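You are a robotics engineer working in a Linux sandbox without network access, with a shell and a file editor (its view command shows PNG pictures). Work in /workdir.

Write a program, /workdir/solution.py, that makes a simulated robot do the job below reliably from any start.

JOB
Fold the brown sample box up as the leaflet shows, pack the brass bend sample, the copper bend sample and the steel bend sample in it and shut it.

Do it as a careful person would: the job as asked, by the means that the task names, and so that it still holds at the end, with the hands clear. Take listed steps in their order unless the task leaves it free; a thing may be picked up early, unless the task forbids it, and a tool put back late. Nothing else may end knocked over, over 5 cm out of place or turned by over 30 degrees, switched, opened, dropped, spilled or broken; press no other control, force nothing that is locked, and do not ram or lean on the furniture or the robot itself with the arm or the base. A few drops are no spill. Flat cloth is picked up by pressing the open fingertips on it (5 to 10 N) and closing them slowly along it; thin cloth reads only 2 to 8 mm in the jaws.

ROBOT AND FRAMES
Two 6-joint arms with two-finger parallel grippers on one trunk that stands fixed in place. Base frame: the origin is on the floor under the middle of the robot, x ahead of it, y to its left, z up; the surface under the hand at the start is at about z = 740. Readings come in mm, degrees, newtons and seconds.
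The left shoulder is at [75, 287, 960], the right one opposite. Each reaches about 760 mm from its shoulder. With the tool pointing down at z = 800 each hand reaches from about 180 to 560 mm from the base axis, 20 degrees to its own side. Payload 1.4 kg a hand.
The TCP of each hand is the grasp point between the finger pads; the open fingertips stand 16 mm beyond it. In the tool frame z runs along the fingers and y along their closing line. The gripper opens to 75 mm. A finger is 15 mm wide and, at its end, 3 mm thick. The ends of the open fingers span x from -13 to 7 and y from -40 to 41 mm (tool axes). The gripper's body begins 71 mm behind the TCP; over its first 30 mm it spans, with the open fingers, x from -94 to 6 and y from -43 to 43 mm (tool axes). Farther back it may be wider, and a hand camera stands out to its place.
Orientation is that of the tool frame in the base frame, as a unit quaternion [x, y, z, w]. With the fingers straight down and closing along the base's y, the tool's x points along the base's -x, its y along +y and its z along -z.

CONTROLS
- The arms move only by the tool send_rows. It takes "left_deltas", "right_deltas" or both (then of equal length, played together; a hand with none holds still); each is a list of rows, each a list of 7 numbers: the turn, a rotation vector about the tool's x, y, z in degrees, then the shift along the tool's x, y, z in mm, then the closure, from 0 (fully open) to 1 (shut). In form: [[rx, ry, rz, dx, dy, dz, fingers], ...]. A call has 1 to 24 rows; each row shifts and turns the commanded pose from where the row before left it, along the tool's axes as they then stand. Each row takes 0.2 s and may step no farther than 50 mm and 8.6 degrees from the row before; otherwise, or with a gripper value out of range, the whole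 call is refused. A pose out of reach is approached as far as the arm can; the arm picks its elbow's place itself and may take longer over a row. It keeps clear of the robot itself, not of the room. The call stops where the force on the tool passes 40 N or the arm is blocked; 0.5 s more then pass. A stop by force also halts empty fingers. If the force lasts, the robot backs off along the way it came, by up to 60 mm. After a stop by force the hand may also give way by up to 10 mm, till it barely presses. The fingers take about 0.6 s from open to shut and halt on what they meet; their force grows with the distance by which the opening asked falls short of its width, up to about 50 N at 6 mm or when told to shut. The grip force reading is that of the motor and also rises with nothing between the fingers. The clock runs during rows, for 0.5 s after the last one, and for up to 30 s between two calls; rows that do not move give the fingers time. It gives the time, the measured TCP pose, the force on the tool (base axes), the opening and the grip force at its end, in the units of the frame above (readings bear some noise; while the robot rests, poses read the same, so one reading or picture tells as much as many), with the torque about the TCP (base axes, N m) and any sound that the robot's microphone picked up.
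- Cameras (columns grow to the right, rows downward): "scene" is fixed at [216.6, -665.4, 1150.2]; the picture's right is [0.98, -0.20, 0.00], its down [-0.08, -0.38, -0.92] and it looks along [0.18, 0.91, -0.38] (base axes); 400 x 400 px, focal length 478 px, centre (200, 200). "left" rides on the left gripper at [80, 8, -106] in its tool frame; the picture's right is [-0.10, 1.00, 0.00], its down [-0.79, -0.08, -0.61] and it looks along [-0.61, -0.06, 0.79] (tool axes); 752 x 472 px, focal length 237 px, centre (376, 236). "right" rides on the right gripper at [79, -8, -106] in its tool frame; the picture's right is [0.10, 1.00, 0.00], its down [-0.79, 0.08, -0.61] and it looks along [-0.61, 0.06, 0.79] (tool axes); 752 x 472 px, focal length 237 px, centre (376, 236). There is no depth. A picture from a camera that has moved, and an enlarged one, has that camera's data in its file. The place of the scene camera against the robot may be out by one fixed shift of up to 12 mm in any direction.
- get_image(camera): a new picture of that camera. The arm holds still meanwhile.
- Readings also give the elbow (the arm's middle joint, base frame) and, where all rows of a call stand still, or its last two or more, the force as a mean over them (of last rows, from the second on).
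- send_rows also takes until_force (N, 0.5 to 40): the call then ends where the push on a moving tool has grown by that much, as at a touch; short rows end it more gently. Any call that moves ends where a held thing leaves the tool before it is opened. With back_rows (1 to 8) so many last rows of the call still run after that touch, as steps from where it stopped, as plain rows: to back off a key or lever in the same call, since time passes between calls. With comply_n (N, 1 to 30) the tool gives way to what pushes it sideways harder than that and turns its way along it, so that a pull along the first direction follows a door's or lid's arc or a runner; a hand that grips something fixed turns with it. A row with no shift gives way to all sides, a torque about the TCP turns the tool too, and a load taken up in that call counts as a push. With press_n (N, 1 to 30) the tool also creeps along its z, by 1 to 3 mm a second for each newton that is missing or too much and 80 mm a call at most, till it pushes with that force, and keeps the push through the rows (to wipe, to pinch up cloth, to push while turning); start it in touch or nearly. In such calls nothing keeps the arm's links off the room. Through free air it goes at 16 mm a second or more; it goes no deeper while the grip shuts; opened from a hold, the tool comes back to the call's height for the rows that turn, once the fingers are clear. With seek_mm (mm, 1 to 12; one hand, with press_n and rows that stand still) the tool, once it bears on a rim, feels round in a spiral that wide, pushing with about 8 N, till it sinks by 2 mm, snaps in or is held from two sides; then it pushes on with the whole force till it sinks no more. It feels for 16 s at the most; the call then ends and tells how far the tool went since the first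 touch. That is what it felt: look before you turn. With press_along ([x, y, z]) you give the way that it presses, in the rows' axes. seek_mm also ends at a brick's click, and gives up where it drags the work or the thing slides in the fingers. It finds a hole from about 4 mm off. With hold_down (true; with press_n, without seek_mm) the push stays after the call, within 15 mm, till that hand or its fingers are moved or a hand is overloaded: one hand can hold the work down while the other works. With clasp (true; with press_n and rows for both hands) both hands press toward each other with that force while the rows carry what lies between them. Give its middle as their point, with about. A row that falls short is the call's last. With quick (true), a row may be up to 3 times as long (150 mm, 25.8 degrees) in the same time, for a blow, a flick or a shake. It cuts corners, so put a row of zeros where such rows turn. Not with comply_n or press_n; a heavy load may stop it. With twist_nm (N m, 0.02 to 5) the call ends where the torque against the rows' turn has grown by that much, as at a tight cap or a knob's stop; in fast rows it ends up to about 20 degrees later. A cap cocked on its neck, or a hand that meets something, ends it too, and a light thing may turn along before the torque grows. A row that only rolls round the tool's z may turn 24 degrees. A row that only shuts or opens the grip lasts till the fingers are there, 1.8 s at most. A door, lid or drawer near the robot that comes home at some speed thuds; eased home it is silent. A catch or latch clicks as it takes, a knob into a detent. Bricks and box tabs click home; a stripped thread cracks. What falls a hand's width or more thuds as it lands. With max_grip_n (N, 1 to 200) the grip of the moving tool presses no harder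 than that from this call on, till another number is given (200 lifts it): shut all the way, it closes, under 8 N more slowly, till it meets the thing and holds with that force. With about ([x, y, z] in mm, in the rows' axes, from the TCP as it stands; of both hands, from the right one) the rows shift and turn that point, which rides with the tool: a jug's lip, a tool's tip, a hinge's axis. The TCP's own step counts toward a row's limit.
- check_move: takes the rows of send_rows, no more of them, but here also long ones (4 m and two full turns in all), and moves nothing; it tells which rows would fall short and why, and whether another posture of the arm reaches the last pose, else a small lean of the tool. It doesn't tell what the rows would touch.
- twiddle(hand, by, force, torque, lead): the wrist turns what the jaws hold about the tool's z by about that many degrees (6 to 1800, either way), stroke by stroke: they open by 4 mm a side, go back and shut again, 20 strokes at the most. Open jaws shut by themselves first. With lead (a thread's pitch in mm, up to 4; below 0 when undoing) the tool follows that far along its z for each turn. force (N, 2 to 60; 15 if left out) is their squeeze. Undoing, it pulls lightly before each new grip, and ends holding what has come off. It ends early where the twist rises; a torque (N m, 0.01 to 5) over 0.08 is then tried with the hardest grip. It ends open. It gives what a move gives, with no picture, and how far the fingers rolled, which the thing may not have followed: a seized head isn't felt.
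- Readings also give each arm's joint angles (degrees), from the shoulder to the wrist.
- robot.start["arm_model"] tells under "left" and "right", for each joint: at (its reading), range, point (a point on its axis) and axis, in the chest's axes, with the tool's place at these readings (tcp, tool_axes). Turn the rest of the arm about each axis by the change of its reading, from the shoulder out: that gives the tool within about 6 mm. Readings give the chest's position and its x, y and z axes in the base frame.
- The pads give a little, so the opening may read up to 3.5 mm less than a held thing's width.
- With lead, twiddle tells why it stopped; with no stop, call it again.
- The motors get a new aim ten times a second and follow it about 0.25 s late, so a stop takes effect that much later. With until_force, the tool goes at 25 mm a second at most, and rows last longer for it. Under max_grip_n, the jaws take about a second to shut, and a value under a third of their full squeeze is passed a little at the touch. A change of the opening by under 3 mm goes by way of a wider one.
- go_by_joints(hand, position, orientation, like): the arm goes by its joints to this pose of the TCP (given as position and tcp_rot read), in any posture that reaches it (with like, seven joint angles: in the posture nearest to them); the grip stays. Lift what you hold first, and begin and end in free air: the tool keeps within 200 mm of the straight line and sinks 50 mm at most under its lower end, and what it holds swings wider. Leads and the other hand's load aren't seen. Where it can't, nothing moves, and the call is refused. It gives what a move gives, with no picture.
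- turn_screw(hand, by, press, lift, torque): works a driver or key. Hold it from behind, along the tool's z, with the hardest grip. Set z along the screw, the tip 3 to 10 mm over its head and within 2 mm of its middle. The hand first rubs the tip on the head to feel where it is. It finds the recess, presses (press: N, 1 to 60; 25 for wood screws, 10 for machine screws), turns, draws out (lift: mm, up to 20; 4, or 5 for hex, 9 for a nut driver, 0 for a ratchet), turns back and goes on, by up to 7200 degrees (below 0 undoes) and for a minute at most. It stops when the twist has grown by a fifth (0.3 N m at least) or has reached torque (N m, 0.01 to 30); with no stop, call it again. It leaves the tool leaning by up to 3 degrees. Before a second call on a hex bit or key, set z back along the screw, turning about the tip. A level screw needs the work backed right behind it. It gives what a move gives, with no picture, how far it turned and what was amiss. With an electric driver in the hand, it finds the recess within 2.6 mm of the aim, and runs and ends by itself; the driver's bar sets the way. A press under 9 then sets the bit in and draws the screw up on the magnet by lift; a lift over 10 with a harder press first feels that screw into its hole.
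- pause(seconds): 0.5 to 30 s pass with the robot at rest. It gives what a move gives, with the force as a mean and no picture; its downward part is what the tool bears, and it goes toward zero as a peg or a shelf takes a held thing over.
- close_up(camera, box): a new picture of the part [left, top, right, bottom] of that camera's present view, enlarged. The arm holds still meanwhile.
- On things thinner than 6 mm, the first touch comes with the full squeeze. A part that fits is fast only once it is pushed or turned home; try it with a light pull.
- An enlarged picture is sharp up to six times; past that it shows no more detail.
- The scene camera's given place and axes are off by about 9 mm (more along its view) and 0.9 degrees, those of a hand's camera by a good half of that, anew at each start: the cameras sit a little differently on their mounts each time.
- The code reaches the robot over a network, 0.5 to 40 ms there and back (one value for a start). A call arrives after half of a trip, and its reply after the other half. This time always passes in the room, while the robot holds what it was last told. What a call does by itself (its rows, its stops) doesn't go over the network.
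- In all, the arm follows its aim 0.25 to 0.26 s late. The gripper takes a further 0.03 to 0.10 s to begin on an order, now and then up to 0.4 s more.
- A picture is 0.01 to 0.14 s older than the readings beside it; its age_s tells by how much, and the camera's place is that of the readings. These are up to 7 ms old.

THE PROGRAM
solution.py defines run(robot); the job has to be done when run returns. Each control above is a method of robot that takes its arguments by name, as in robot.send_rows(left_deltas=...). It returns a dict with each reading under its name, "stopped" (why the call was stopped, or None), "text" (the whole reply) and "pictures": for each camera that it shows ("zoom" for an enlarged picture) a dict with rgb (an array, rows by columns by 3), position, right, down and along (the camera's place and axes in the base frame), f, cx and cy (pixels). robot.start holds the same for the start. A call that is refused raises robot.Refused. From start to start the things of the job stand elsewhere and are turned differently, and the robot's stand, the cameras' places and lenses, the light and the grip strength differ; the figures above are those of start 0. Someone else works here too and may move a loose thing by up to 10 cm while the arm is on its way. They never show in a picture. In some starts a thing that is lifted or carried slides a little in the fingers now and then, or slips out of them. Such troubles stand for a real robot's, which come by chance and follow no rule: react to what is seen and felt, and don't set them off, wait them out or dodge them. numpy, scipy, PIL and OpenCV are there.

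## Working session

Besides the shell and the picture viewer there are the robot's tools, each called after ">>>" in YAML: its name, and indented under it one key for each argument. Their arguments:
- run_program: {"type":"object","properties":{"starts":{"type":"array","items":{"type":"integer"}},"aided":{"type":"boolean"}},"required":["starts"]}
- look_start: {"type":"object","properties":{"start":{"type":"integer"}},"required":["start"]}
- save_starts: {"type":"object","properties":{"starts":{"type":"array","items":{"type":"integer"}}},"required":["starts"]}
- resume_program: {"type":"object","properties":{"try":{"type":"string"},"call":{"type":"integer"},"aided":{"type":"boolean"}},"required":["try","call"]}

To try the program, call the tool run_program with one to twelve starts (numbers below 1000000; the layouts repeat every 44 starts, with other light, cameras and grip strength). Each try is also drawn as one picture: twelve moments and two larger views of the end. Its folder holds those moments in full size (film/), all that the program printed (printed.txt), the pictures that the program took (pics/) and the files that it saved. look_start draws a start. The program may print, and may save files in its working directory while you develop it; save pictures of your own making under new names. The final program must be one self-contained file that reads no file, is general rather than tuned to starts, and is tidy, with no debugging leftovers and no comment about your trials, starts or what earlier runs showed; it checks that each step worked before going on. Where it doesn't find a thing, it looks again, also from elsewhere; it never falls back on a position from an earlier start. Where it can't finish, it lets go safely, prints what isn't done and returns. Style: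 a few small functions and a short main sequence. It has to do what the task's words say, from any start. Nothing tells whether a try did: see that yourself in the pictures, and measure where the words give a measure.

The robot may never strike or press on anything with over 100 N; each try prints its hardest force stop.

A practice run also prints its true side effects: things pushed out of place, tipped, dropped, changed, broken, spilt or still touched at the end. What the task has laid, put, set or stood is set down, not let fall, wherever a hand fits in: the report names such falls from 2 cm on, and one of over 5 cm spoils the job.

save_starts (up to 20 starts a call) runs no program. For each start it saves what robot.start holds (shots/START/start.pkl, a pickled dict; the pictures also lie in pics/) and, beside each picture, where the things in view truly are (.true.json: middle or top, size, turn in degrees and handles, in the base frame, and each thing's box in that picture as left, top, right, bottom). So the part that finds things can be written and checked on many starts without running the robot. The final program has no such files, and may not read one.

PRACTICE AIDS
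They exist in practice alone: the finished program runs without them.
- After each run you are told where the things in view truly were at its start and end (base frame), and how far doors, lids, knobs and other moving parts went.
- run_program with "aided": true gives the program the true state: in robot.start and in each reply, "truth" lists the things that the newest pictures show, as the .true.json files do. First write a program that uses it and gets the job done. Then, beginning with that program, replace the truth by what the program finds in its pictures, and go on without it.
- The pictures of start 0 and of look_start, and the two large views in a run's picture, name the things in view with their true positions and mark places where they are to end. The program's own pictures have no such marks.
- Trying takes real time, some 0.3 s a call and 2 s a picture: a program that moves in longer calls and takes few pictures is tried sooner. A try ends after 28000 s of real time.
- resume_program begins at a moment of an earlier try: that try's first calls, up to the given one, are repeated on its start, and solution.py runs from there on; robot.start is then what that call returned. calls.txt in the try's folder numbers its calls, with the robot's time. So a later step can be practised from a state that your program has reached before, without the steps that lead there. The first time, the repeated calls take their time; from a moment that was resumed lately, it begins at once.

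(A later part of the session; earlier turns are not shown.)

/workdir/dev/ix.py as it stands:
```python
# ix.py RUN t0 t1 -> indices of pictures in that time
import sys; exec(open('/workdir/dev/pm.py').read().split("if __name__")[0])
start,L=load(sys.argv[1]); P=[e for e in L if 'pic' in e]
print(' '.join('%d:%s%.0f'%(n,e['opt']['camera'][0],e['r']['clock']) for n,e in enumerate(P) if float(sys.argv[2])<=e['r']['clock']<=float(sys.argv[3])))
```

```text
truly, parts that move: brown sample box left side turns from 90 (shut) to 0 (open) degrees: 0 at the start, 0 to 138.7 on the way, 89.7 at the end; brown sample box left back ear turns from 90 (shut) to 0 (open) degrees: 0 at the start, -7.5 to 172 on the way, 89.7 at the end; brown sample box left front ear turns from 90 (shut) to 0 (open) degrees: -0 at the start, -7.6 to 157.7 on the way, 89.6 at the end; brown sample box inner wall turns from 90 (shut) to 0 (open) degrees: -0 at the start, -0 to 111.5 on the way, 94.3 at the end; brown sample box back wall turns from 90 (shut) to 0 (open) degrees: 0 at the start, -0.2 to 90.5 on the way, 87.7 at the end; brown sample box front wall turns from 90 (shut) to 0 (open) degrees: 0 at the start, -0.2 to 91.2 on the way, 89.5 at the end; brown sample box wall top turns from 90 (shut) to 0 (open) degrees: -0 at the start, -0 to 97.7 on the way, 84.8 at the end; brown sample box left lid wing turns from 90 (shut) to 0 (open) degrees: 0 at the start, 0 to 172 on the way, 94.2 at the end
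```

```bash
cd /workdir; sh dev/sum 081 230; echo; cut -c1-220 runs/081_start62/out.txt; echo; tail -22 runs/081_start53/out.txt | cut -c1-220
```

```text
== runs/081_start29: survey:66 turn_roun:66 raise_sid:361 fold_fron:457 roll_fron:572 fold_back:657 pack_samp:798 crease_li:1141 shut_box:1247 
== runs/081_start46: survey:66 turn_roun:66 raise_sid:433 fold_fron:548 roll_fron:657 fold_back:740 pack_samp:914 crease_li:1336 shut_box:1442 
== runs/081_start47: survey:64 turn_roun:64 raise_sid:308 fold_fron:425 roll_fron:542 fold_back:625 pack_samp:828 crease_li:1242 shut_box:1346 
crease_lid: stopped in row 9 (left hand): the arm was blocked (hand on something outside); the commanded pose is now the measured one
   at 788 crease_lid:1722>bend:1371>curl:1344 [399.  45.  -1.] FWg=59
== runs/081_start53: survey:66 turn_roun:66 raise_sid:380 fold_fron:476 roll_fron:587 fold_back:668 pack_samp:842 
crease_lid: stopped in row 6 (left hand): the arm was blocked (hand on something outside); the commanded pose is now the measured one
   at 746 crease_lid:1722>bend:1371>curl:1341 [399.  42.  -2.] FWg=27
crease_lid: the near wing does not stay bent
   at 1010 crease_lid:1722>bend:1372 [394.  34.  -0.] NWg=58 FWg=94
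crease_lid: a pose is out of reach
   at 1046 crease_lid:1722>bend:1371>curl:1356 [394.  33.  -0.] NWg=84
GAVE UP 
== runs/081_start56: survey:66 turn_roun:66 raise_sid:524 fold_fron:664 roll_fron:777 fold_back:860 pack_samp:1036 crease_li:1688 shut_box:1792 
crease_lid: stopped in row 3 (left hand): the force on the tool passed its limit at 40 N (the readings are from after the stop); the commanded pose is now the measured one
   at 1038 crease_lid:1722>bend:1371>curl:1356 [396.  39.   0.] FWg=89
crease_lid: the near wing does not stay bent
   at 1236 crease_lid:1722>bend:1372 [393.  40.   1.] NWg=26 FWg=96
== runs/081_start57: survey:66 turn_roun:66 raise_sid:429 fold_fron:525 roll_fron:638 fold_back:725 pack_samp:878 crease_li:1289 shut_box:1391 
== runs/081_start58: survey:66 turn_roun:66 raise_sid:376 fold_fron:474 roll_fron:589 fold_back:674 pack_samp:823 crease_li:1206 shut_box:1312 
== runs/081_start60: survey:66 turn_roun:66 raise_sid:575 fold_fron:690 roll_fron:801 fold_back:884 pack_samp:1039 crease_li:1447 shut_box:1553 
== runs/081_start62: survey:66 turn_roun:66 raise_sid:388 
fold_front_ears: the box is not to be seen
   at 541 fold_front_ears:1478>look_at_front:1028>look:757 [384. 147.   3.] FS=52
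fold_front_ears: the box is not to be seen
   at 573 fold_front_ears:1467>arrange:1102>drag:1998>drag:1013>overlook:1022>look:757 [400. 150.   3.] FS=46
fold_front_ears: the box is not to be seen
   at 585 fold_front_ears:1473>look_at_flap:1306>look:757 [400. 150.   3.] 
GAVE UP 
== runs/081_start63: survey:66 turn_roun:147 raise_sid:473 fold_fron:571 roll_fron:686 fold_back:771 pack_samp:960 crease_li:1365 shut_box:1471 
== runs/081_start65: survey:66 turn_roun:66 raise_sid:484 fold_fron:615 roll_fron:726 fold_back:820 pack_samp:969 crease_li:1346 shut_box:1452 
fold_back_ears: a pose is out of reach
   at 652 fold_back_ears:1691>arrange:1102>tow:2002>tow:1060>let_go:1046>set_opening:950 [393.  40.   0.] 
== runs/081_start68: survey:66 turn_roun:335 raise_sid:821 fold_fron:936 roll_fron:1053 fold_back:1136 pack_samp:1283 crease_li:1662 shut_box:1768 
crease_lid: stopped in row 3 (left hand): the force on the tool passed its limit at 40 N (the readings are from after the stop); the commanded pose is now the measured one
   at 1136 crease_lid:1722>bend:1371>curl:1335 [395.  42.  -1.] FWg=8
crease_lid: a pose is out of reach
   at 1314 crease_lid:1722>bend:1371>curl:1356 [393.  38.   1.] NWg=172 FWg=93

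  look left (54, 61) [-24.   65.  -11.6] [504.3 299.6 181.2]
CKPT survey 66
CKPT turn_round 66
78 take brass h-2 g32
  saw brass [ 580. -177.   16.] err [-6. -3.  2.] tilt 0
113 take copper h1 g26
152 drag [516. 148.  11.] > [398. 145.   0.] = [387. 156.   4.] [394. 156.   5.]
184 drag [387. 156.   4.] > [398. 145.   0.] = [403. 141.  -0.] [409. 139.   0.]
197 inner wall -0 g66/12N:-0 g62/7N:24 -> 6 (seen 8) [402 137  -1]
216 inner wall 6 g70/8N:6 g60/5N:33 -> 11 (seen 16) [404 143  -1]
238 far side 0 g68/14N:1 g60/0N:13 -> 13 (seen 13) [406 146  -1]
274 half l 96,32,33 F-9,-1,-1 g75/0 FS=55 WT=4 IW=11
  look left (63, 38) [13.3 -2.1  0. ] [395.1 143.1   2.7]
  look left (64, 17) [13.7 -2.5  0. ] [394.7 143.4   2.8]
280 over l 50,29,30 F-6,-0,-6 g75/0 FS=137 FFE=-5 FBE=-5
  look left (52, 25) [-0.4  1.8  0.3] [397.3 142.5   3.8]
  look left (8, 74) [-23.5  58.1   0. ] [422.9 148.1  23.4]
324 half l -49,14,45 F2,-0,2 g75/0 FS=73 FFE=-1 FBE=-1
328 over l -21,24,23 F3,-1,-0 g75/0 
  look left (52, 38) [-0.6  2.7  0.2] [397.8 145.1   3.7]
  look left (3, 76) [ 3.5 81.9 -0. ] [403.2 158.5  37.9]
  look left (54, 33) [-0.2 -1.3  0.1] [398.  146.2   3.5]
  look left (53, 33) [ 1.  -3.1  0. ] [396.8 147.9   3.2]
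CKPT raise_sides 388
  look left (63, 32) [0.2 1.5 0. ] [397.6 145.7   3.6]
  look left (61, 32) [-0.2  2.7 -0. ] [398.1 144.6   3.4]
349 sees ear 0 l 34,-19,83 F-4,2,0 g75/0 
361 stood l 48,64,1 F-2,-1,-13 g43/0 FS=80
  look right (101, 55) [-1.1 -0.3 -0.1] [398.7 145.9   3.5]
  look right (101, 54) [-1.2 -0.2 -0. ] [399.2 146.1   3.5]
364 sees side 85 l 46,64,1 F-2,-1,-13 g41/0 FS=82
375 ear r 65,-39,38 F6,4,-1 g0/15 FFE=163
  look left (55, 26) [ 0.2  1.4 -0. ] [396.9 145.2   3.2]
  look left (57, 27) [ 0.6  2.6 -0. ] [396.6 144.1   3.1]
391 sees ear 82 l 34,-18,83 F-4,2,0 g74/0 FS=73 FFE=84
  look left (46, 38) [-0.5  1.7  0. ] [397.5 143.7   3.2]
  look left (9, 35) [42.9 93.  -0. ] [377.3 141.9  46.6]
  look left (52, 32) [ 0.5 -1.2  0. ] [396.8 145.    3.2]
  look left (52, 32) [ 2.1 -3.9 -0. ] [395.2 147.5   3.1]
398 sees ear 0 l -34,-20,84 F3,-2,1 g74/0 
410 stood l -55,63,1 F2,-0,-16 g43/0 
  look right (95, 46) [ 5.2 -0.5  0.4] [392.8 145.7   3. ]
  look right (96, 45) [ 5.8 -0.8  0.3] [391.5 145.6   3.1]
414 sees side 82 l -52,63,1 F-0,0,-15 g42/0 
424 ear r -70,-38,34 F1,1,-1 g0/11 
  look left (43, 33) [1.  0.3 0.1] [391.9 145.1   3. ]
  look left (10, 44) [15.4 62.8  0. ] [378.  162.7  36.5]
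  look left (52, 30) [-0.1 -0.8  0. ] [392.  146.    2.9]
  look left (52, 30) [ 0.4 -2.2 -0. ] [391.5 147.2   2.9]
441 sees ear 0 l -34,-19,84 F3,-1,-0 g74/0 
453 stood l -55,64,1 F1,1,-15 g43/0 
  look right (94, 47) [5.1 0.6 0.2] [387.8 145.5   2.8]
  look right (95, 47) [ 6.1  0.4 -0. ] [386.1 145.3   2.9]
456 sees side 82 l -52,64,1 F-0,0,-15 g42/0 
467 ear r -68,-36,34 F-1,0,-1 g0/13 
  look left (37, 28) [0.5 0.1 0. ] [387.2 145.7   3. ]
  look left (7, 64) [-11.8  43.1  -0. ] [390.9 178.1  29.7]
  look left (51, 30) [ 0.2 -0.9  0. ] [387.  146.6   2.9]
  look left (51, 30) [ 0.7 -1.9 -0. ] [386.5 147.5   2.8]
484 sees ear 0 l -35,-20,84 F3,-3,0 g74/0 
495 stood l -54,63,1 F1,0,-16 g41/0 
  look right (93, 53) [ 3.5  1.7 -0.3] [383.6 144.9   3. ]
  look right (93, 47) [ 4.2  1.7 -0.4] [382.3 144.6   3. ]
499 sees side 82 l -51,65,1 F1,-0,-16 g41/0 
509 ear r -69,-38,33 F-1,2,-2 g0/3 
  look left (38, 31) [ 0.3 -0.9  0. ] [383.2 146.    3.1]
  look left (10, 39) [14.8 61.5 -0. ] [368.8 162.8  36.9]
  look left (51, 30) [-0.4 -0.6  0. ] [383.5 146.6   3. ]
  look left (50, 30) [-0.2 -1.5 -0. ] [383.4 147.4   2.9]
526 sees ear 0 l -34,-19,85 F3,-2,-0 g74/0 
537 stood l -91,80,-16 F2,0,-1 g44/0 FS=57
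  look right (1, 186) [ 5.1 -6.3 -0.1] [382.8 151.4   1.1]
  look right (28, 26) [115.2 -14.9   0.2] [250.7 144.7   9.6]
fold_front_ears: the box is not to be seen
   at 541 fold_front_ears:1478>look_at_front:1028>look:757 [384. 147.   3.] FS=52
!! 547.4 heard: thud
  look left (0, 87) [0. 0. 0.] [383.5 146.6   3. ]
  look left (0, 87) [0. 0. 0.] [383.5 146.6   3. ]
  look left (0, 82) [0. 0. 0.] [400.  149.8   3. ]
  look left (0, 82) [0. 0. 0.] [400.  149.8   3. ]
fold_front_ears: the box is not to be seen
   at 573 fold_front_ears:1467>arrange:1102>drag:1998>drag:1013>overlook:1022>look:757 [400. 150.   3.] FS=46
  look left (0, 84) [0. 0. 0.] [400.  149.8   3. ]
  look left (0, 84) [0. 0. 0.] [400.  149.8   3. ]
  look left (0, 108) [0. 0. 0.] [400.  149.8   3. ]
  look left (0, 108) [0. 0. 0.] [400.  149.8   3. ]
fold_front_ears: the box is not to be seen
   at 585 fold_front_ears:1473>look_at_flap:1306>look:757 [400. 150.   3.] 
GAVE UP 

725 far wing 0 g66/10N:1 g55/0N:2 -> 2 (seen 3) [399  42  -2]
!! 746.2 stopped in row 6 (left hand): the arm was blocked (hand on something outside); the commanded pose is now the m
crease_lid: stopped in row 6 (left hand): the arm was blocked (hand on something outside); the commanded pose is now the measured one
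   at 746 crease_lid:1722>bend:1371>curl:1341 [399.  42.  -2.] FWg=27
767 far wing 22 g69/12N:23 g53/5N:78 g38/11N:57 -> 36 (seen 37) [391  36   3]
788 far wing 34 g62/5N:41 g31/0N:113 g23/1N:122 -> 65 (seen 67) [391  35   3]
811 far wing 65 g61/1N:70 g37/0N:129 g38/0N:125 g24/0N:151 g22/0N:172 -> 94 (seen 95) [391  35   3]
851 tow [391.  35.   3.] > [393.  35.   0.] = [394.  37.  -0.]
866 near wing 0 g68/0N:0 g56/0N:0 -> 0 (seen -1) [394  37   0]
885 near wing 0 g65/2N:1 g58/0N:0 -> 0 (seen -1) [394  37   0]
903 near wing 0 g64/0N:0 g62/0N:0 -> 0 (seen -1) [394  36   0]
923 near wing 0 g68/0N:0 g58/0N:0 -> 0 (seen -1) [393  36   0]
941 near wing 0 g66/14N:2 g60/10N:45 -> 17 (seen 19) [394  36   0]
959 near wing 17 g62/11N:18 g54/8N:59 -> 26 (seen 27) [394  36   0]
977 near wing 26 g61/0N:26 g49/8N:68 g41/9N:67 -> 34 (seen 35) [394  34   0]
998 near wing 34 g62/0N:34 g40/0N:89 g23/0N:112 -> 58 (seen 58) [394  34   0]
crease_lid: the near wing does not stay bent
   at 1010 crease_lid:1722>bend:1372 [394.  34.  -0.] NWg=58 FWg=94
!! 1045.2 left hand out of reach, approached as far as the arm can: row 1 (row 1: the arm can't take that pose from this
crease_lid: a pose is out of reach
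   at 1046 crease_lid:1722>bend:1371>curl:1356 [394.  33.  -0.] NWg=84
GAVE UP 
```

View /workdir/runs/081_start62/film.png

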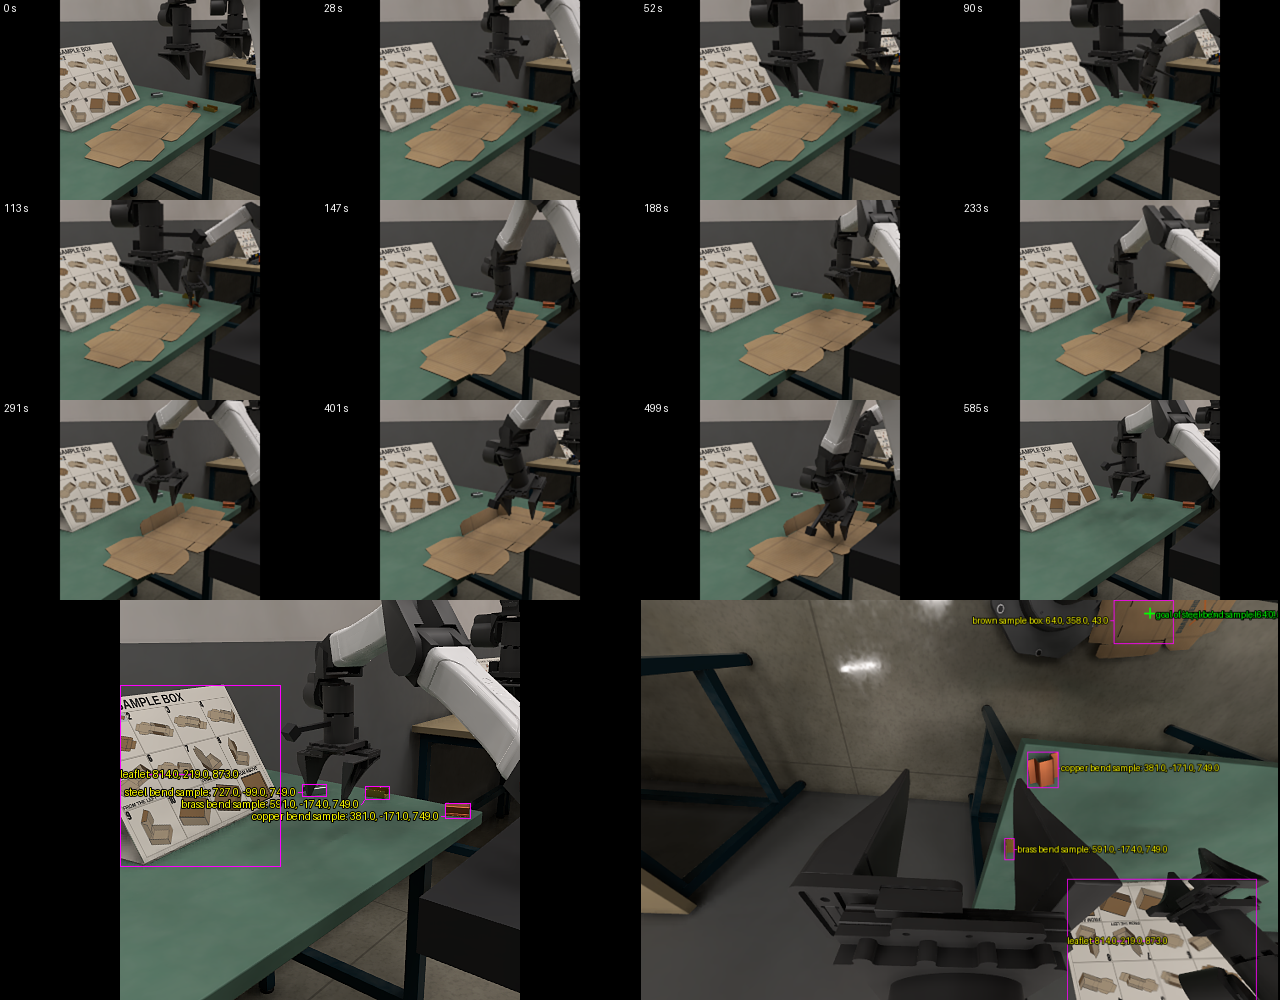

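```bash
cd /workdir; python3 dev/ix.py 081_start62 285 345 | grep -i -E "image|pic" | cut -c1-160; cat dev/pm.py
```

```text
# usage: pm.py RUN [indices] [cols] [overlay]  -> /tmp/m.png
import sys,glob,pickle
for f in sorted(glob.glob('/workdir/src/[a-d]_*.py')): exec(open(f).read())
sys.path.insert(0,'/workdir/dev'); from mont import mont
def load(tag):
    d=sorted(glob.glob('/workdir/runs/'+('' if tag=='-' else tag)+'*'))[-1]
    D=pickle.load(open(d+'/log.pkl','rb')); return D['start'],D['log']
def pic(e):
    p=dict(e['pic']); p['rgb']=cv2.imdecode(p['rgb'],1); return p
def restore(start,e):
    class Rb: pass
    Rb.start=start; rig=Rig(Rb); keep=np.r_[:54,len(e['state'])-18:len(e['state'])]; rig.state[:]=e['state'][keep]
    if 'cov' in e: rig.cov=e['cov'].astype(float)[np.ix_(keep,keep)]
    for h in(rig.left,rig.right): h.take(e['r'])
    return rig
def overlay(rig,eye,P,im,k=2):
    im=cv2.resize(im,None,fx=k,fy=k,interpolation=cv2.INTER_CUBIC)
    poses=seen_from(eye,rig.state)@folded(rig.state[ANGLES])
    for T,pn in zip(poses,PANELS.values()):
        X=at(T,np.c_[np.array(pn[3],float),np.full(len(pn[3]),1.5)])
        if (X[:,2]>10).all(): cv2.polylines(im,[np.round((P.pixels(X)+.5)*k*8).astype(np.int32)],True,(255,0,255),1,cv2.LINE_AA,3)
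    return im
if __name__=='__main__':
    start,L=load(sys.argv[1]); I=[i for i,e in enumerate(L) if 'pic' in e]; a=sys.argv[2:]
    N=list(range(len(I)))
    if a and a[0]: N=[N[i] for i in eval('np.r_['+a[0]+']') if -len(N)<=i<len(N)]
    cols=int(a[1]) if len(a)>1 else 3; ims=[]
    for n in N:
        e=L[I[n]]; p=pic(e); im=p['rgb']
        if len(a)>2 and e['opt']['camera']!='scene':
            nx=dict(e); nx['state']=L[min(I[n]+1,len(L)-1)]['state']; rig=restore(start,nx); im=overlay(rig,getattr(rig,e['opt']['camera']),Picture(p),im)
        ims.append(im)
    mont(ims,cols=cols,w=1500//cols,labels=['%d %s %.0f'%(n,L[I[n]]['opt']['camera'],L[I[n]]['r']['clock']) for n in N])
```

```bash
cd /workdir; for d in runs/078_start* runs/081_start*; do echo "$d $(grep -E "^[0-9]+ (inner wall|far side|near side|far wing|near wing|tuck) " $d/out.txt | sed -E 's/^[0-9]+ (.)[a-z]* ?([a-z]?)[a-z]* (-?[0-9]+) .*-> (-?[0-9]+) .*/\1\2\4/' | tr '\n' ' ')"; done | cut -c10-
```

```text
start22 iw-0 iw7 iw14 fs12 ns14 fw0 fw1 fw20 fw33 fw50 fw19 fw27 fw61 fw92 nw11 nw21 nw29 nw58 nw93 t1 t17 t27 t56 
start23 iw4 iw8 iw8 iw9 fs13 ns12 fw1 fw22 fw35 fw65 fw93 nw10 nw21 nw29 nw60 t17 t27 t56 
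start24 
start25 iw4 iw8 fs9 fs17 ns14 fw1 fw22 fw36 fw63 fw91 nw18 nw29 nw61 nw93 t12 t23 t57 
start26 iw6 iw11 fs13 ns13 fw2 fw23 fw36 fw61 fw94 nw18 nw26 nw58 nw91 t16 t28 t58 
start27 
start28 iw0 iw5 iw10 fs5 fs15 ns13 fw1 fw12 fw29 fw40 fw66 fw94 nw9 nw22 nw33 nw61 nw93 t17 t27 t58 
start29 iw4 iw8 iw10 fs13 ns12 
start30 iw4 iw7 fs1 fs13 ns13 fw4 fw24 fw35 fw62 fw93 nw18 nw29 nw62 t18 t29 t59 
start31 iw7 iw11 fs13 ns13 fw1 fw21 fw36 fw62 fw93 nw18 nw26 nw53 nw87 t15 t26 t55 
start32 iw4 iw8 fs10 fs14 ns14 fw6 fw25 fw37 fw65 fw92 nw17 nw27 nw61 t1 t18 t28 t58 
start33 iw5 iw10 fs8 fs17 ns13 fw2 fw22 fw35 fw64 fw94 nw17 nw28 nw61 nw92 t17 t28 t60 
start29 iw5 iw5 iw8 fs12 ns13 fw19 fw32 fw57 fw99 nw19 nw29 nw59 nw95 t1 t17 t28 t58 
start46 iw1 iw3 fs0 fs9 fs16 ns9 ns18 fw8 fw26 fw36 fw62 fw87 nw7 nw21 nw29 nw58 nw94 t9 t21 t31 t58 
start47 iw8 iw14 fs13 ns12 fw1 fw23 fw38 fw66 fw92 nw19 nw28 nw62 nw93 t16 t27 t56 
start53 iw5 iw10 fs13 ns14 fw2 fw36 fw65 fw94 nw0 nw0 nw0 nw0 nw17 nw26 nw34 nw58 
start56 iw5 iw9 fs1 fs0 fs3 fs14 ns6 ns18 fw1 fw1 fw9 fw25 fw35 fw61 fw96 nw1 nw7 nw9 nw9 nw9 nw9 nw20 nw26 nw34 nw57 nw85 t16 t26 t57 
start57 iw5 iw9 fs6 fs6 fs16 ns5 ns16 fw5 fw24 fw36 fw63 fw86 nw6 nw20 nw29 nw60 nw92 t16 t26 t59 
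start58 iw4 iw8 fs13 ns14 fw12 fw25 fw37 fw67 fw93 nw17 nw27 nw61 nw94 t6 t19 t30 t57 
start60 iw0 iw1 iw1 iw2 fs1 fs13 ns0 ns13 fw7 fw23 fw35 fw65 fw93 nw8 nw21 nw32 nw61 nw90 t1 t17 t27 t54 
start62 iw6 iw11 fs13 
start63 iw5 iw9 fs13 ns12 fw11 fw26 fw37 fw65 fw94 nw6 nw19 nw28 nw60 nw94 t8 t22 t58 
start65 iw5 iw9 fs14 ns13 ns20 fw0 fw2 fw24 fw36 fw63 fw91 nw17 nw27 nw61 nw93 t17 t28 t60 
start68 iw6 iw10 fs1 fs0 fs4 fs15 ns13 fw8 fw25 fw37 fw68 fw93 nw18 nw27 nw64 t17 t27 t58 
```

```bash
cd /workdir && wc -l src/*.py && cat src/e_look.py
```

```text
   95 src/a_geom.py
  190 src/b_box.py
  148 src/c_arm.py
  299 src/d_rig.py
  211 src/e_look.py
  338 src/f_move.py
  433 src/g_fold.py
  136 src/h_lid.py
   57 src/i_main.py
 1907 total


# ---------------------------------------------------------------- looking round

def look(rig, arm, goal=None, ranges=None):
    """Takes a picture, from a new pose if one is given, and fits the estimate to it; None if it fits too poorly."""
    if goal is not None:
        rig.fly(arm, goal, hold=2)
    picture = rig.picture(arm)
    if arm.gap > 73:
        arm.brightest = np.maximum(arm.brightest, picture.rgb[..., :2].max(2))
    before = rig.state.copy(), rig.cov.copy()
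    good, bad = fit_box(rig, arm, picture, ranges)
    if good > 3 * bad + 20:
        return picture
    glimpsed = good > 22
    fits = [(15, before), (good - bad + 10, (rig.state.copy(), rig.cov))]
    rig.state[:], rig.cov = before[0], before[1].copy()
    place = search_box(rig, arm, picture, [np.arange(-120, 121, 8)] * 2, np.arange(-40, 41, 4))
    rig.loosen(*(40, 10) if arm.calibrated else (0, 0))
    good, bad = fit_box(rig, arm, picture, ranges, place)
    _, best = max(fits + [(good - bad, (rig.state.copy(), rig.cov))], key=lambda fit: fit[0])
    rig.state[:], rig.cov = best
    if best is before and arm.calibrated and not glimpsed:
        raise Trouble('the box is not to be seen')
    return None if best is before else picture


def park(rig, arm):
    """Takes a hand up and out to its own side, open."""
    goal = tool_pose((300, 380 if arm is rig.left else -330, TABLE + 195))
    if np.linalg.norm((goal - arm.goal)[:3, 3]) > 20:
        if at(arm.goal, TIP)[2] < TABLE + 65:
            rig.lift(arm, TABLE + 70 - at(arm.goal, TIP)[2])
        arm.opening, arm.point = 75, TIP
        rig.fly(arm, goal)


def sight(rig, arm, goal):
    """A picture from a pose, and where the camera then is."""
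    arm.opening, arm.point = 75, TIP
    rig.fly(arm, goal, hold=2)
    return rig.picture(arm), arm.view(rig.state[arm.slots])


def find_box(rig):
    """Starts the estimate afresh from a picture of the whole table, taken from elsewhere after each mishap."""
    everything = np.arange(len(FIRST_GUESS))
    rig.forget(everything, FIRST_GUESS, FIRST_DOUBT)
    for arm in (rig.left, rig.right):
        arm.calibrated = False
        arm.relax()
    park(rig, rig.right)
    picture, _ = sight(rig, rig.left, tool_pose((270 + 15 * rig.mishaps, 110 + 70 * sin(120 * rig.mishaps), TABLE + 240)))
    fits = []
    for turns in np.split(np.arange(-90, 270, 6), 2):
        rig.forget(everything, FIRST_GUESS, FIRST_DOUBT)
        rig.state[PLACE] = search_box(rig, rig.left, picture, (np.arange(-208, 225, 16), np.arange(-256, 321, 16)), turns)
        good, bad = fit_box(rig, rig.left, picture, place=rig.state[PLACE])
        fits.append((good - bad, rig.state.copy(), rig.cov.copy()))
    _, rig.state[:], rig.cov = max(fits, key=lambda fit: fit[0])


# place of the fingertips over a blank that lies the right way round, yaw, roll and pitch
VIEWS = {'left': [((-20, 0, 130), 0, 0, 10), ((-20, 60, 70), -90, 15, 0), ((20, 40, 70), -90, -20, -10),
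                  ((0, 230, 70), -80, 0, 0), ((0, 200, 70), 0, -15, 10)],
         'right': [((0, -60, 120), 10, 0, 0), ((-20, -60, 60), 70, -15, 0), ((20, -40, 60), 0, -35, 5),
                   ((20, -110, 60), 0, 15, -10), ((-30, -60, 70), -40, -10, 0)]}


def calibrate(rig, arm):
    """Learns an arm's errors from pictures of the blank."""
    picture, turn = None, np.clip((rig.state[PLACE[2]] + 90) % 180 - 90, -60, 60)
    for place, yaw, *lean in VIEWS[arm.name]:
        spot = at(rig.box, MIDDLE) + rot(z=turn) @ (place - MIDDLE)
        bearing = arm.bearing(spot)
        x, y = arm.toward(spot, min(arm.distance(spot), 570))
        goal = tool_pose((max(x, 290), y, spot[2]), np.clip(yaw + turn, bearing - 95, bearing + 95), *lean)
        with contextlib.suppress(OutOfReach):
            picture = look(rig, arm, arm.leaned(goal)) or picture
    if picture is None:
        raise Trouble('the box is not to be seen')
    fit_fingertips(rig, arm, picture)
    arm.calibrated = True


def look_round(rig, arm, places):
    sights = [sight(rig, arm, arm.leaned(tool_pose((x, y, TABLE + 170), yaw))) for x, y, yaw in places]
    park(rig, arm)
    return sights


LEFT_VIEWS = [(380, 400, 0), (300, 250, 0), (400, 130, -20)]
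RIGHT_VIEWS = [(400, 40, 20), (300, -80, 60), (480, -130, 10), (330, -230, 0), (470, -290, -20), (300, -330, 0)]
CELL = 4
GRID = np.moveaxis(np.mgrid[120:860:CELL, -560:700:CELL], 0, -1).astype(float)


def disc(radius):
    return cv2.getStructuringElement(cv2.MORPH_ELLIPSE, (2 * int(radius) + 1,) * 2)


def hull_of(mask):
    if not mask.any():
        raise Trouble('a picture does not show what it should')
    return cv2.fillConvexPoly(np.zeros(mask.shape, np.uint8), cv2.convexHull(cv2.findNonZero(mask.astype(np.uint8))), 1)


def opened(mask, radius):
    return cv2.morphologyEx(mask.astype(np.uint8), cv2.MORPH_OPEN, disc(radius))


def small_parts(mask):
    _, labels, boxes, _ = cv2.connectedComponentsWithStats(mask.astype(np.uint8), connectivity=4)
    return boxes[labels, 2:4].max(2) * CELL < 110


def largest(mask):
    labels = cv2.connectedComponents(mask.astype(np.uint8))[1]
    return labels == np.bincount(labels.ravel(), minlength=2)[1:].argmax() + 1


def depth_in(mask):
    """How far each cell lies inside a region; below zero outside it."""
    inner, outer = (cv2.distanceTransform((mask == side).astype(np.uint8), cv2.DIST_L2, 5) for side in (1, 0))
    return CELL * (inner - outer - 0.5 * np.sign(inner - outer))


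class Table:
    """Where the table is, and how far it is free of the leaflet and whatever else stands at its back.

    The table's rim is green too, so a place counts as its top only if there is green under it as well.
    """

    def __init__(self, rig, sights):
        green, under, white = (np.array([picture.from_above(view, getattr(picture, layer), GRID, height) > 0.5 for picture, view in sights])
                               for layer, height in (('table', 0), ('table', -30), ('white', 0)))
        cells = np.clip((at(inv(rig.box), np.insert(GRID, 2, TABLE, -1))[..., :2] + (140, 200)) * 4, 0, (1119, 2199)).astype(int)
        blank = cv2.dilate(LABELS[cells[..., 1], cells[..., 0]], disc(1)) > 0
        seen = largest(opened(green.any(0) | blank, 2))
        self.top = depth_in(hull_of(seen & (green & under).any(0) & ~blank))
        free = seen & (blank | (green.sum(0) > white.sum(0)))
        for sample in rig.samples.values():
            free |= np.linalg.norm(GRID - sample[:2], axis=2) < 42
        free = cv2.morphologyEx(free.astype(np.uint8), cv2.MORPH_CLOSE, disc(2))
        self.free = depth_in(opened((free == 0) & (self.top > 8) & (GRID[..., 0] > 420), 2) == 0)

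    @staticmethod
    def read(layer, places):
        return map_coordinates(layer, np.moveaxis((places[..., :2] - GRID[0, 0]) / CELL, -1, 0), order=1, mode='nearest')


# name: its width, and its place in the tray
SAMPLES = {'copper': (50, (28, 4)), 'brass': (32, (-32, -22)), 'steel': (36, (-32, 29))}


def spot_sample(name, sights, allowed):
    """The place where pictures best show a small patch of a metal's colour with table or card all round it, or None."""
    ring = (disc(12) - np.pad(disc(9), 3)).astype(np.float32)
    score, seen = 0, 0.5
    for picture, view in sights:
        metal, ground = (picture.from_above(view, layer, GRID, 10) for layer in (picture.metal(name), picture.table | picture.card))
        seen += cv2.GaussianBlur(np.maximum(metal, ground), (0, 0), 3)
        metal[~small_parts(metal > 0.5) & ~small_parts(opened(metal > 0.5, 3))] *= 0.1
        score += cv2.GaussianBlur(metal, (0, 0), 3) * np.clip((cv2.filter2D(ground, -1, ring / ring.sum()) - 0.55) / 0.35, 0, 1)
    score *= allowed / seen
    return np.r_[GRID.reshape(-1, 2)[score.argmax()], 0] if score.max() > 0.1 else None


def sample_pose(name, picture, view, guess):
    """A sample's middle, and the direction of its length, along which most of its edges run."""
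    grid = np.moveaxis(np.mgrid[-50:51, -50:51], 0, -1) + guess[:2]
    metal = opened(picture.from_above(view, picture.metal(name), grid, 13) > 0.5, 1) * np.pad(disc(44), 6)
    body = hull_of(largest(cv2.morphologyEx(metal, cv2.MORPH_CLOSE, disc(7))))
    dx, dy = np.gradient(picture.from_above(view, np.log(picture.rgb.sum(2)), grid, 13))
    edges = (dx + 1j * dy)[cv2.dilate(body, disc(2)) > 0]
    weight, way = np.minimum(abs(edges), 0.15) ** 2, np.angle(edges)
    yaw = np.angle((weight * np.exp(4j * way)).sum()) / 4
    across = (weight * np.cos(2 * (way - yaw))).sum() > 0
    return np.r_[grid[body > 0].mean(0), math.degrees(yaw) + 90 * across]


def survey(rig):
    """Finds the blank, learns the arms' errors from it, maps the table and finds the samples."""
    find_box(rig)
    calibrate(rig, rig.left)
    sights = look_round(rig, rig.left, LEFT_VIEWS)
    calibrate(rig, rig.right)
    sights += look_round(rig, rig.right, RIGHT_VIEWS)
    found = {name: spot_sample(name, sights, GRID[..., 1] < 400) for name in SAMPLES}
    rig.samples = {name: place for name, place in found.items() if place is not None}
    rig.table = Table(rig, sights)


def find_sample(rig, name):
    """Looks closely at a sample; where it isn't, looks over the whole table for it."""
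    arm, allowed = rig.right, (rig.table.free > 0) & (rig.table.top > 0) & (GRID[..., 1] < 400)
    park(rig, rig.left)
    for _ in range(4):
        guess = rig.samples.pop(name, None)
        guess = spot_sample(name, look_round(rig, arm, RIGHT_VIEWS), allowed) if guess is None else guess
        if guess is None:
            continue
        x, y = arm.toward(guess, np.clip(arm.distance(guess) + 45, 270, 520))
        picture, view = sight(rig, arm, arm.leaned(tool_pose((max(x, 240), y, TABLE + 85), arm.bearing(guess))))
        place = spot_sample(name, [(picture, view)], allowed & (np.linalg.norm(GRID - guess[:2], axis=2) < 140))
        if place is not None:
            rig.samples[name] = sample_pose(name, picture, view, place)
            if np.linalg.norm((place - guess)[:2]) < 30:
                return rig.samples[name]
    raise Trouble(f'the {name} sample is not to be seen')
```

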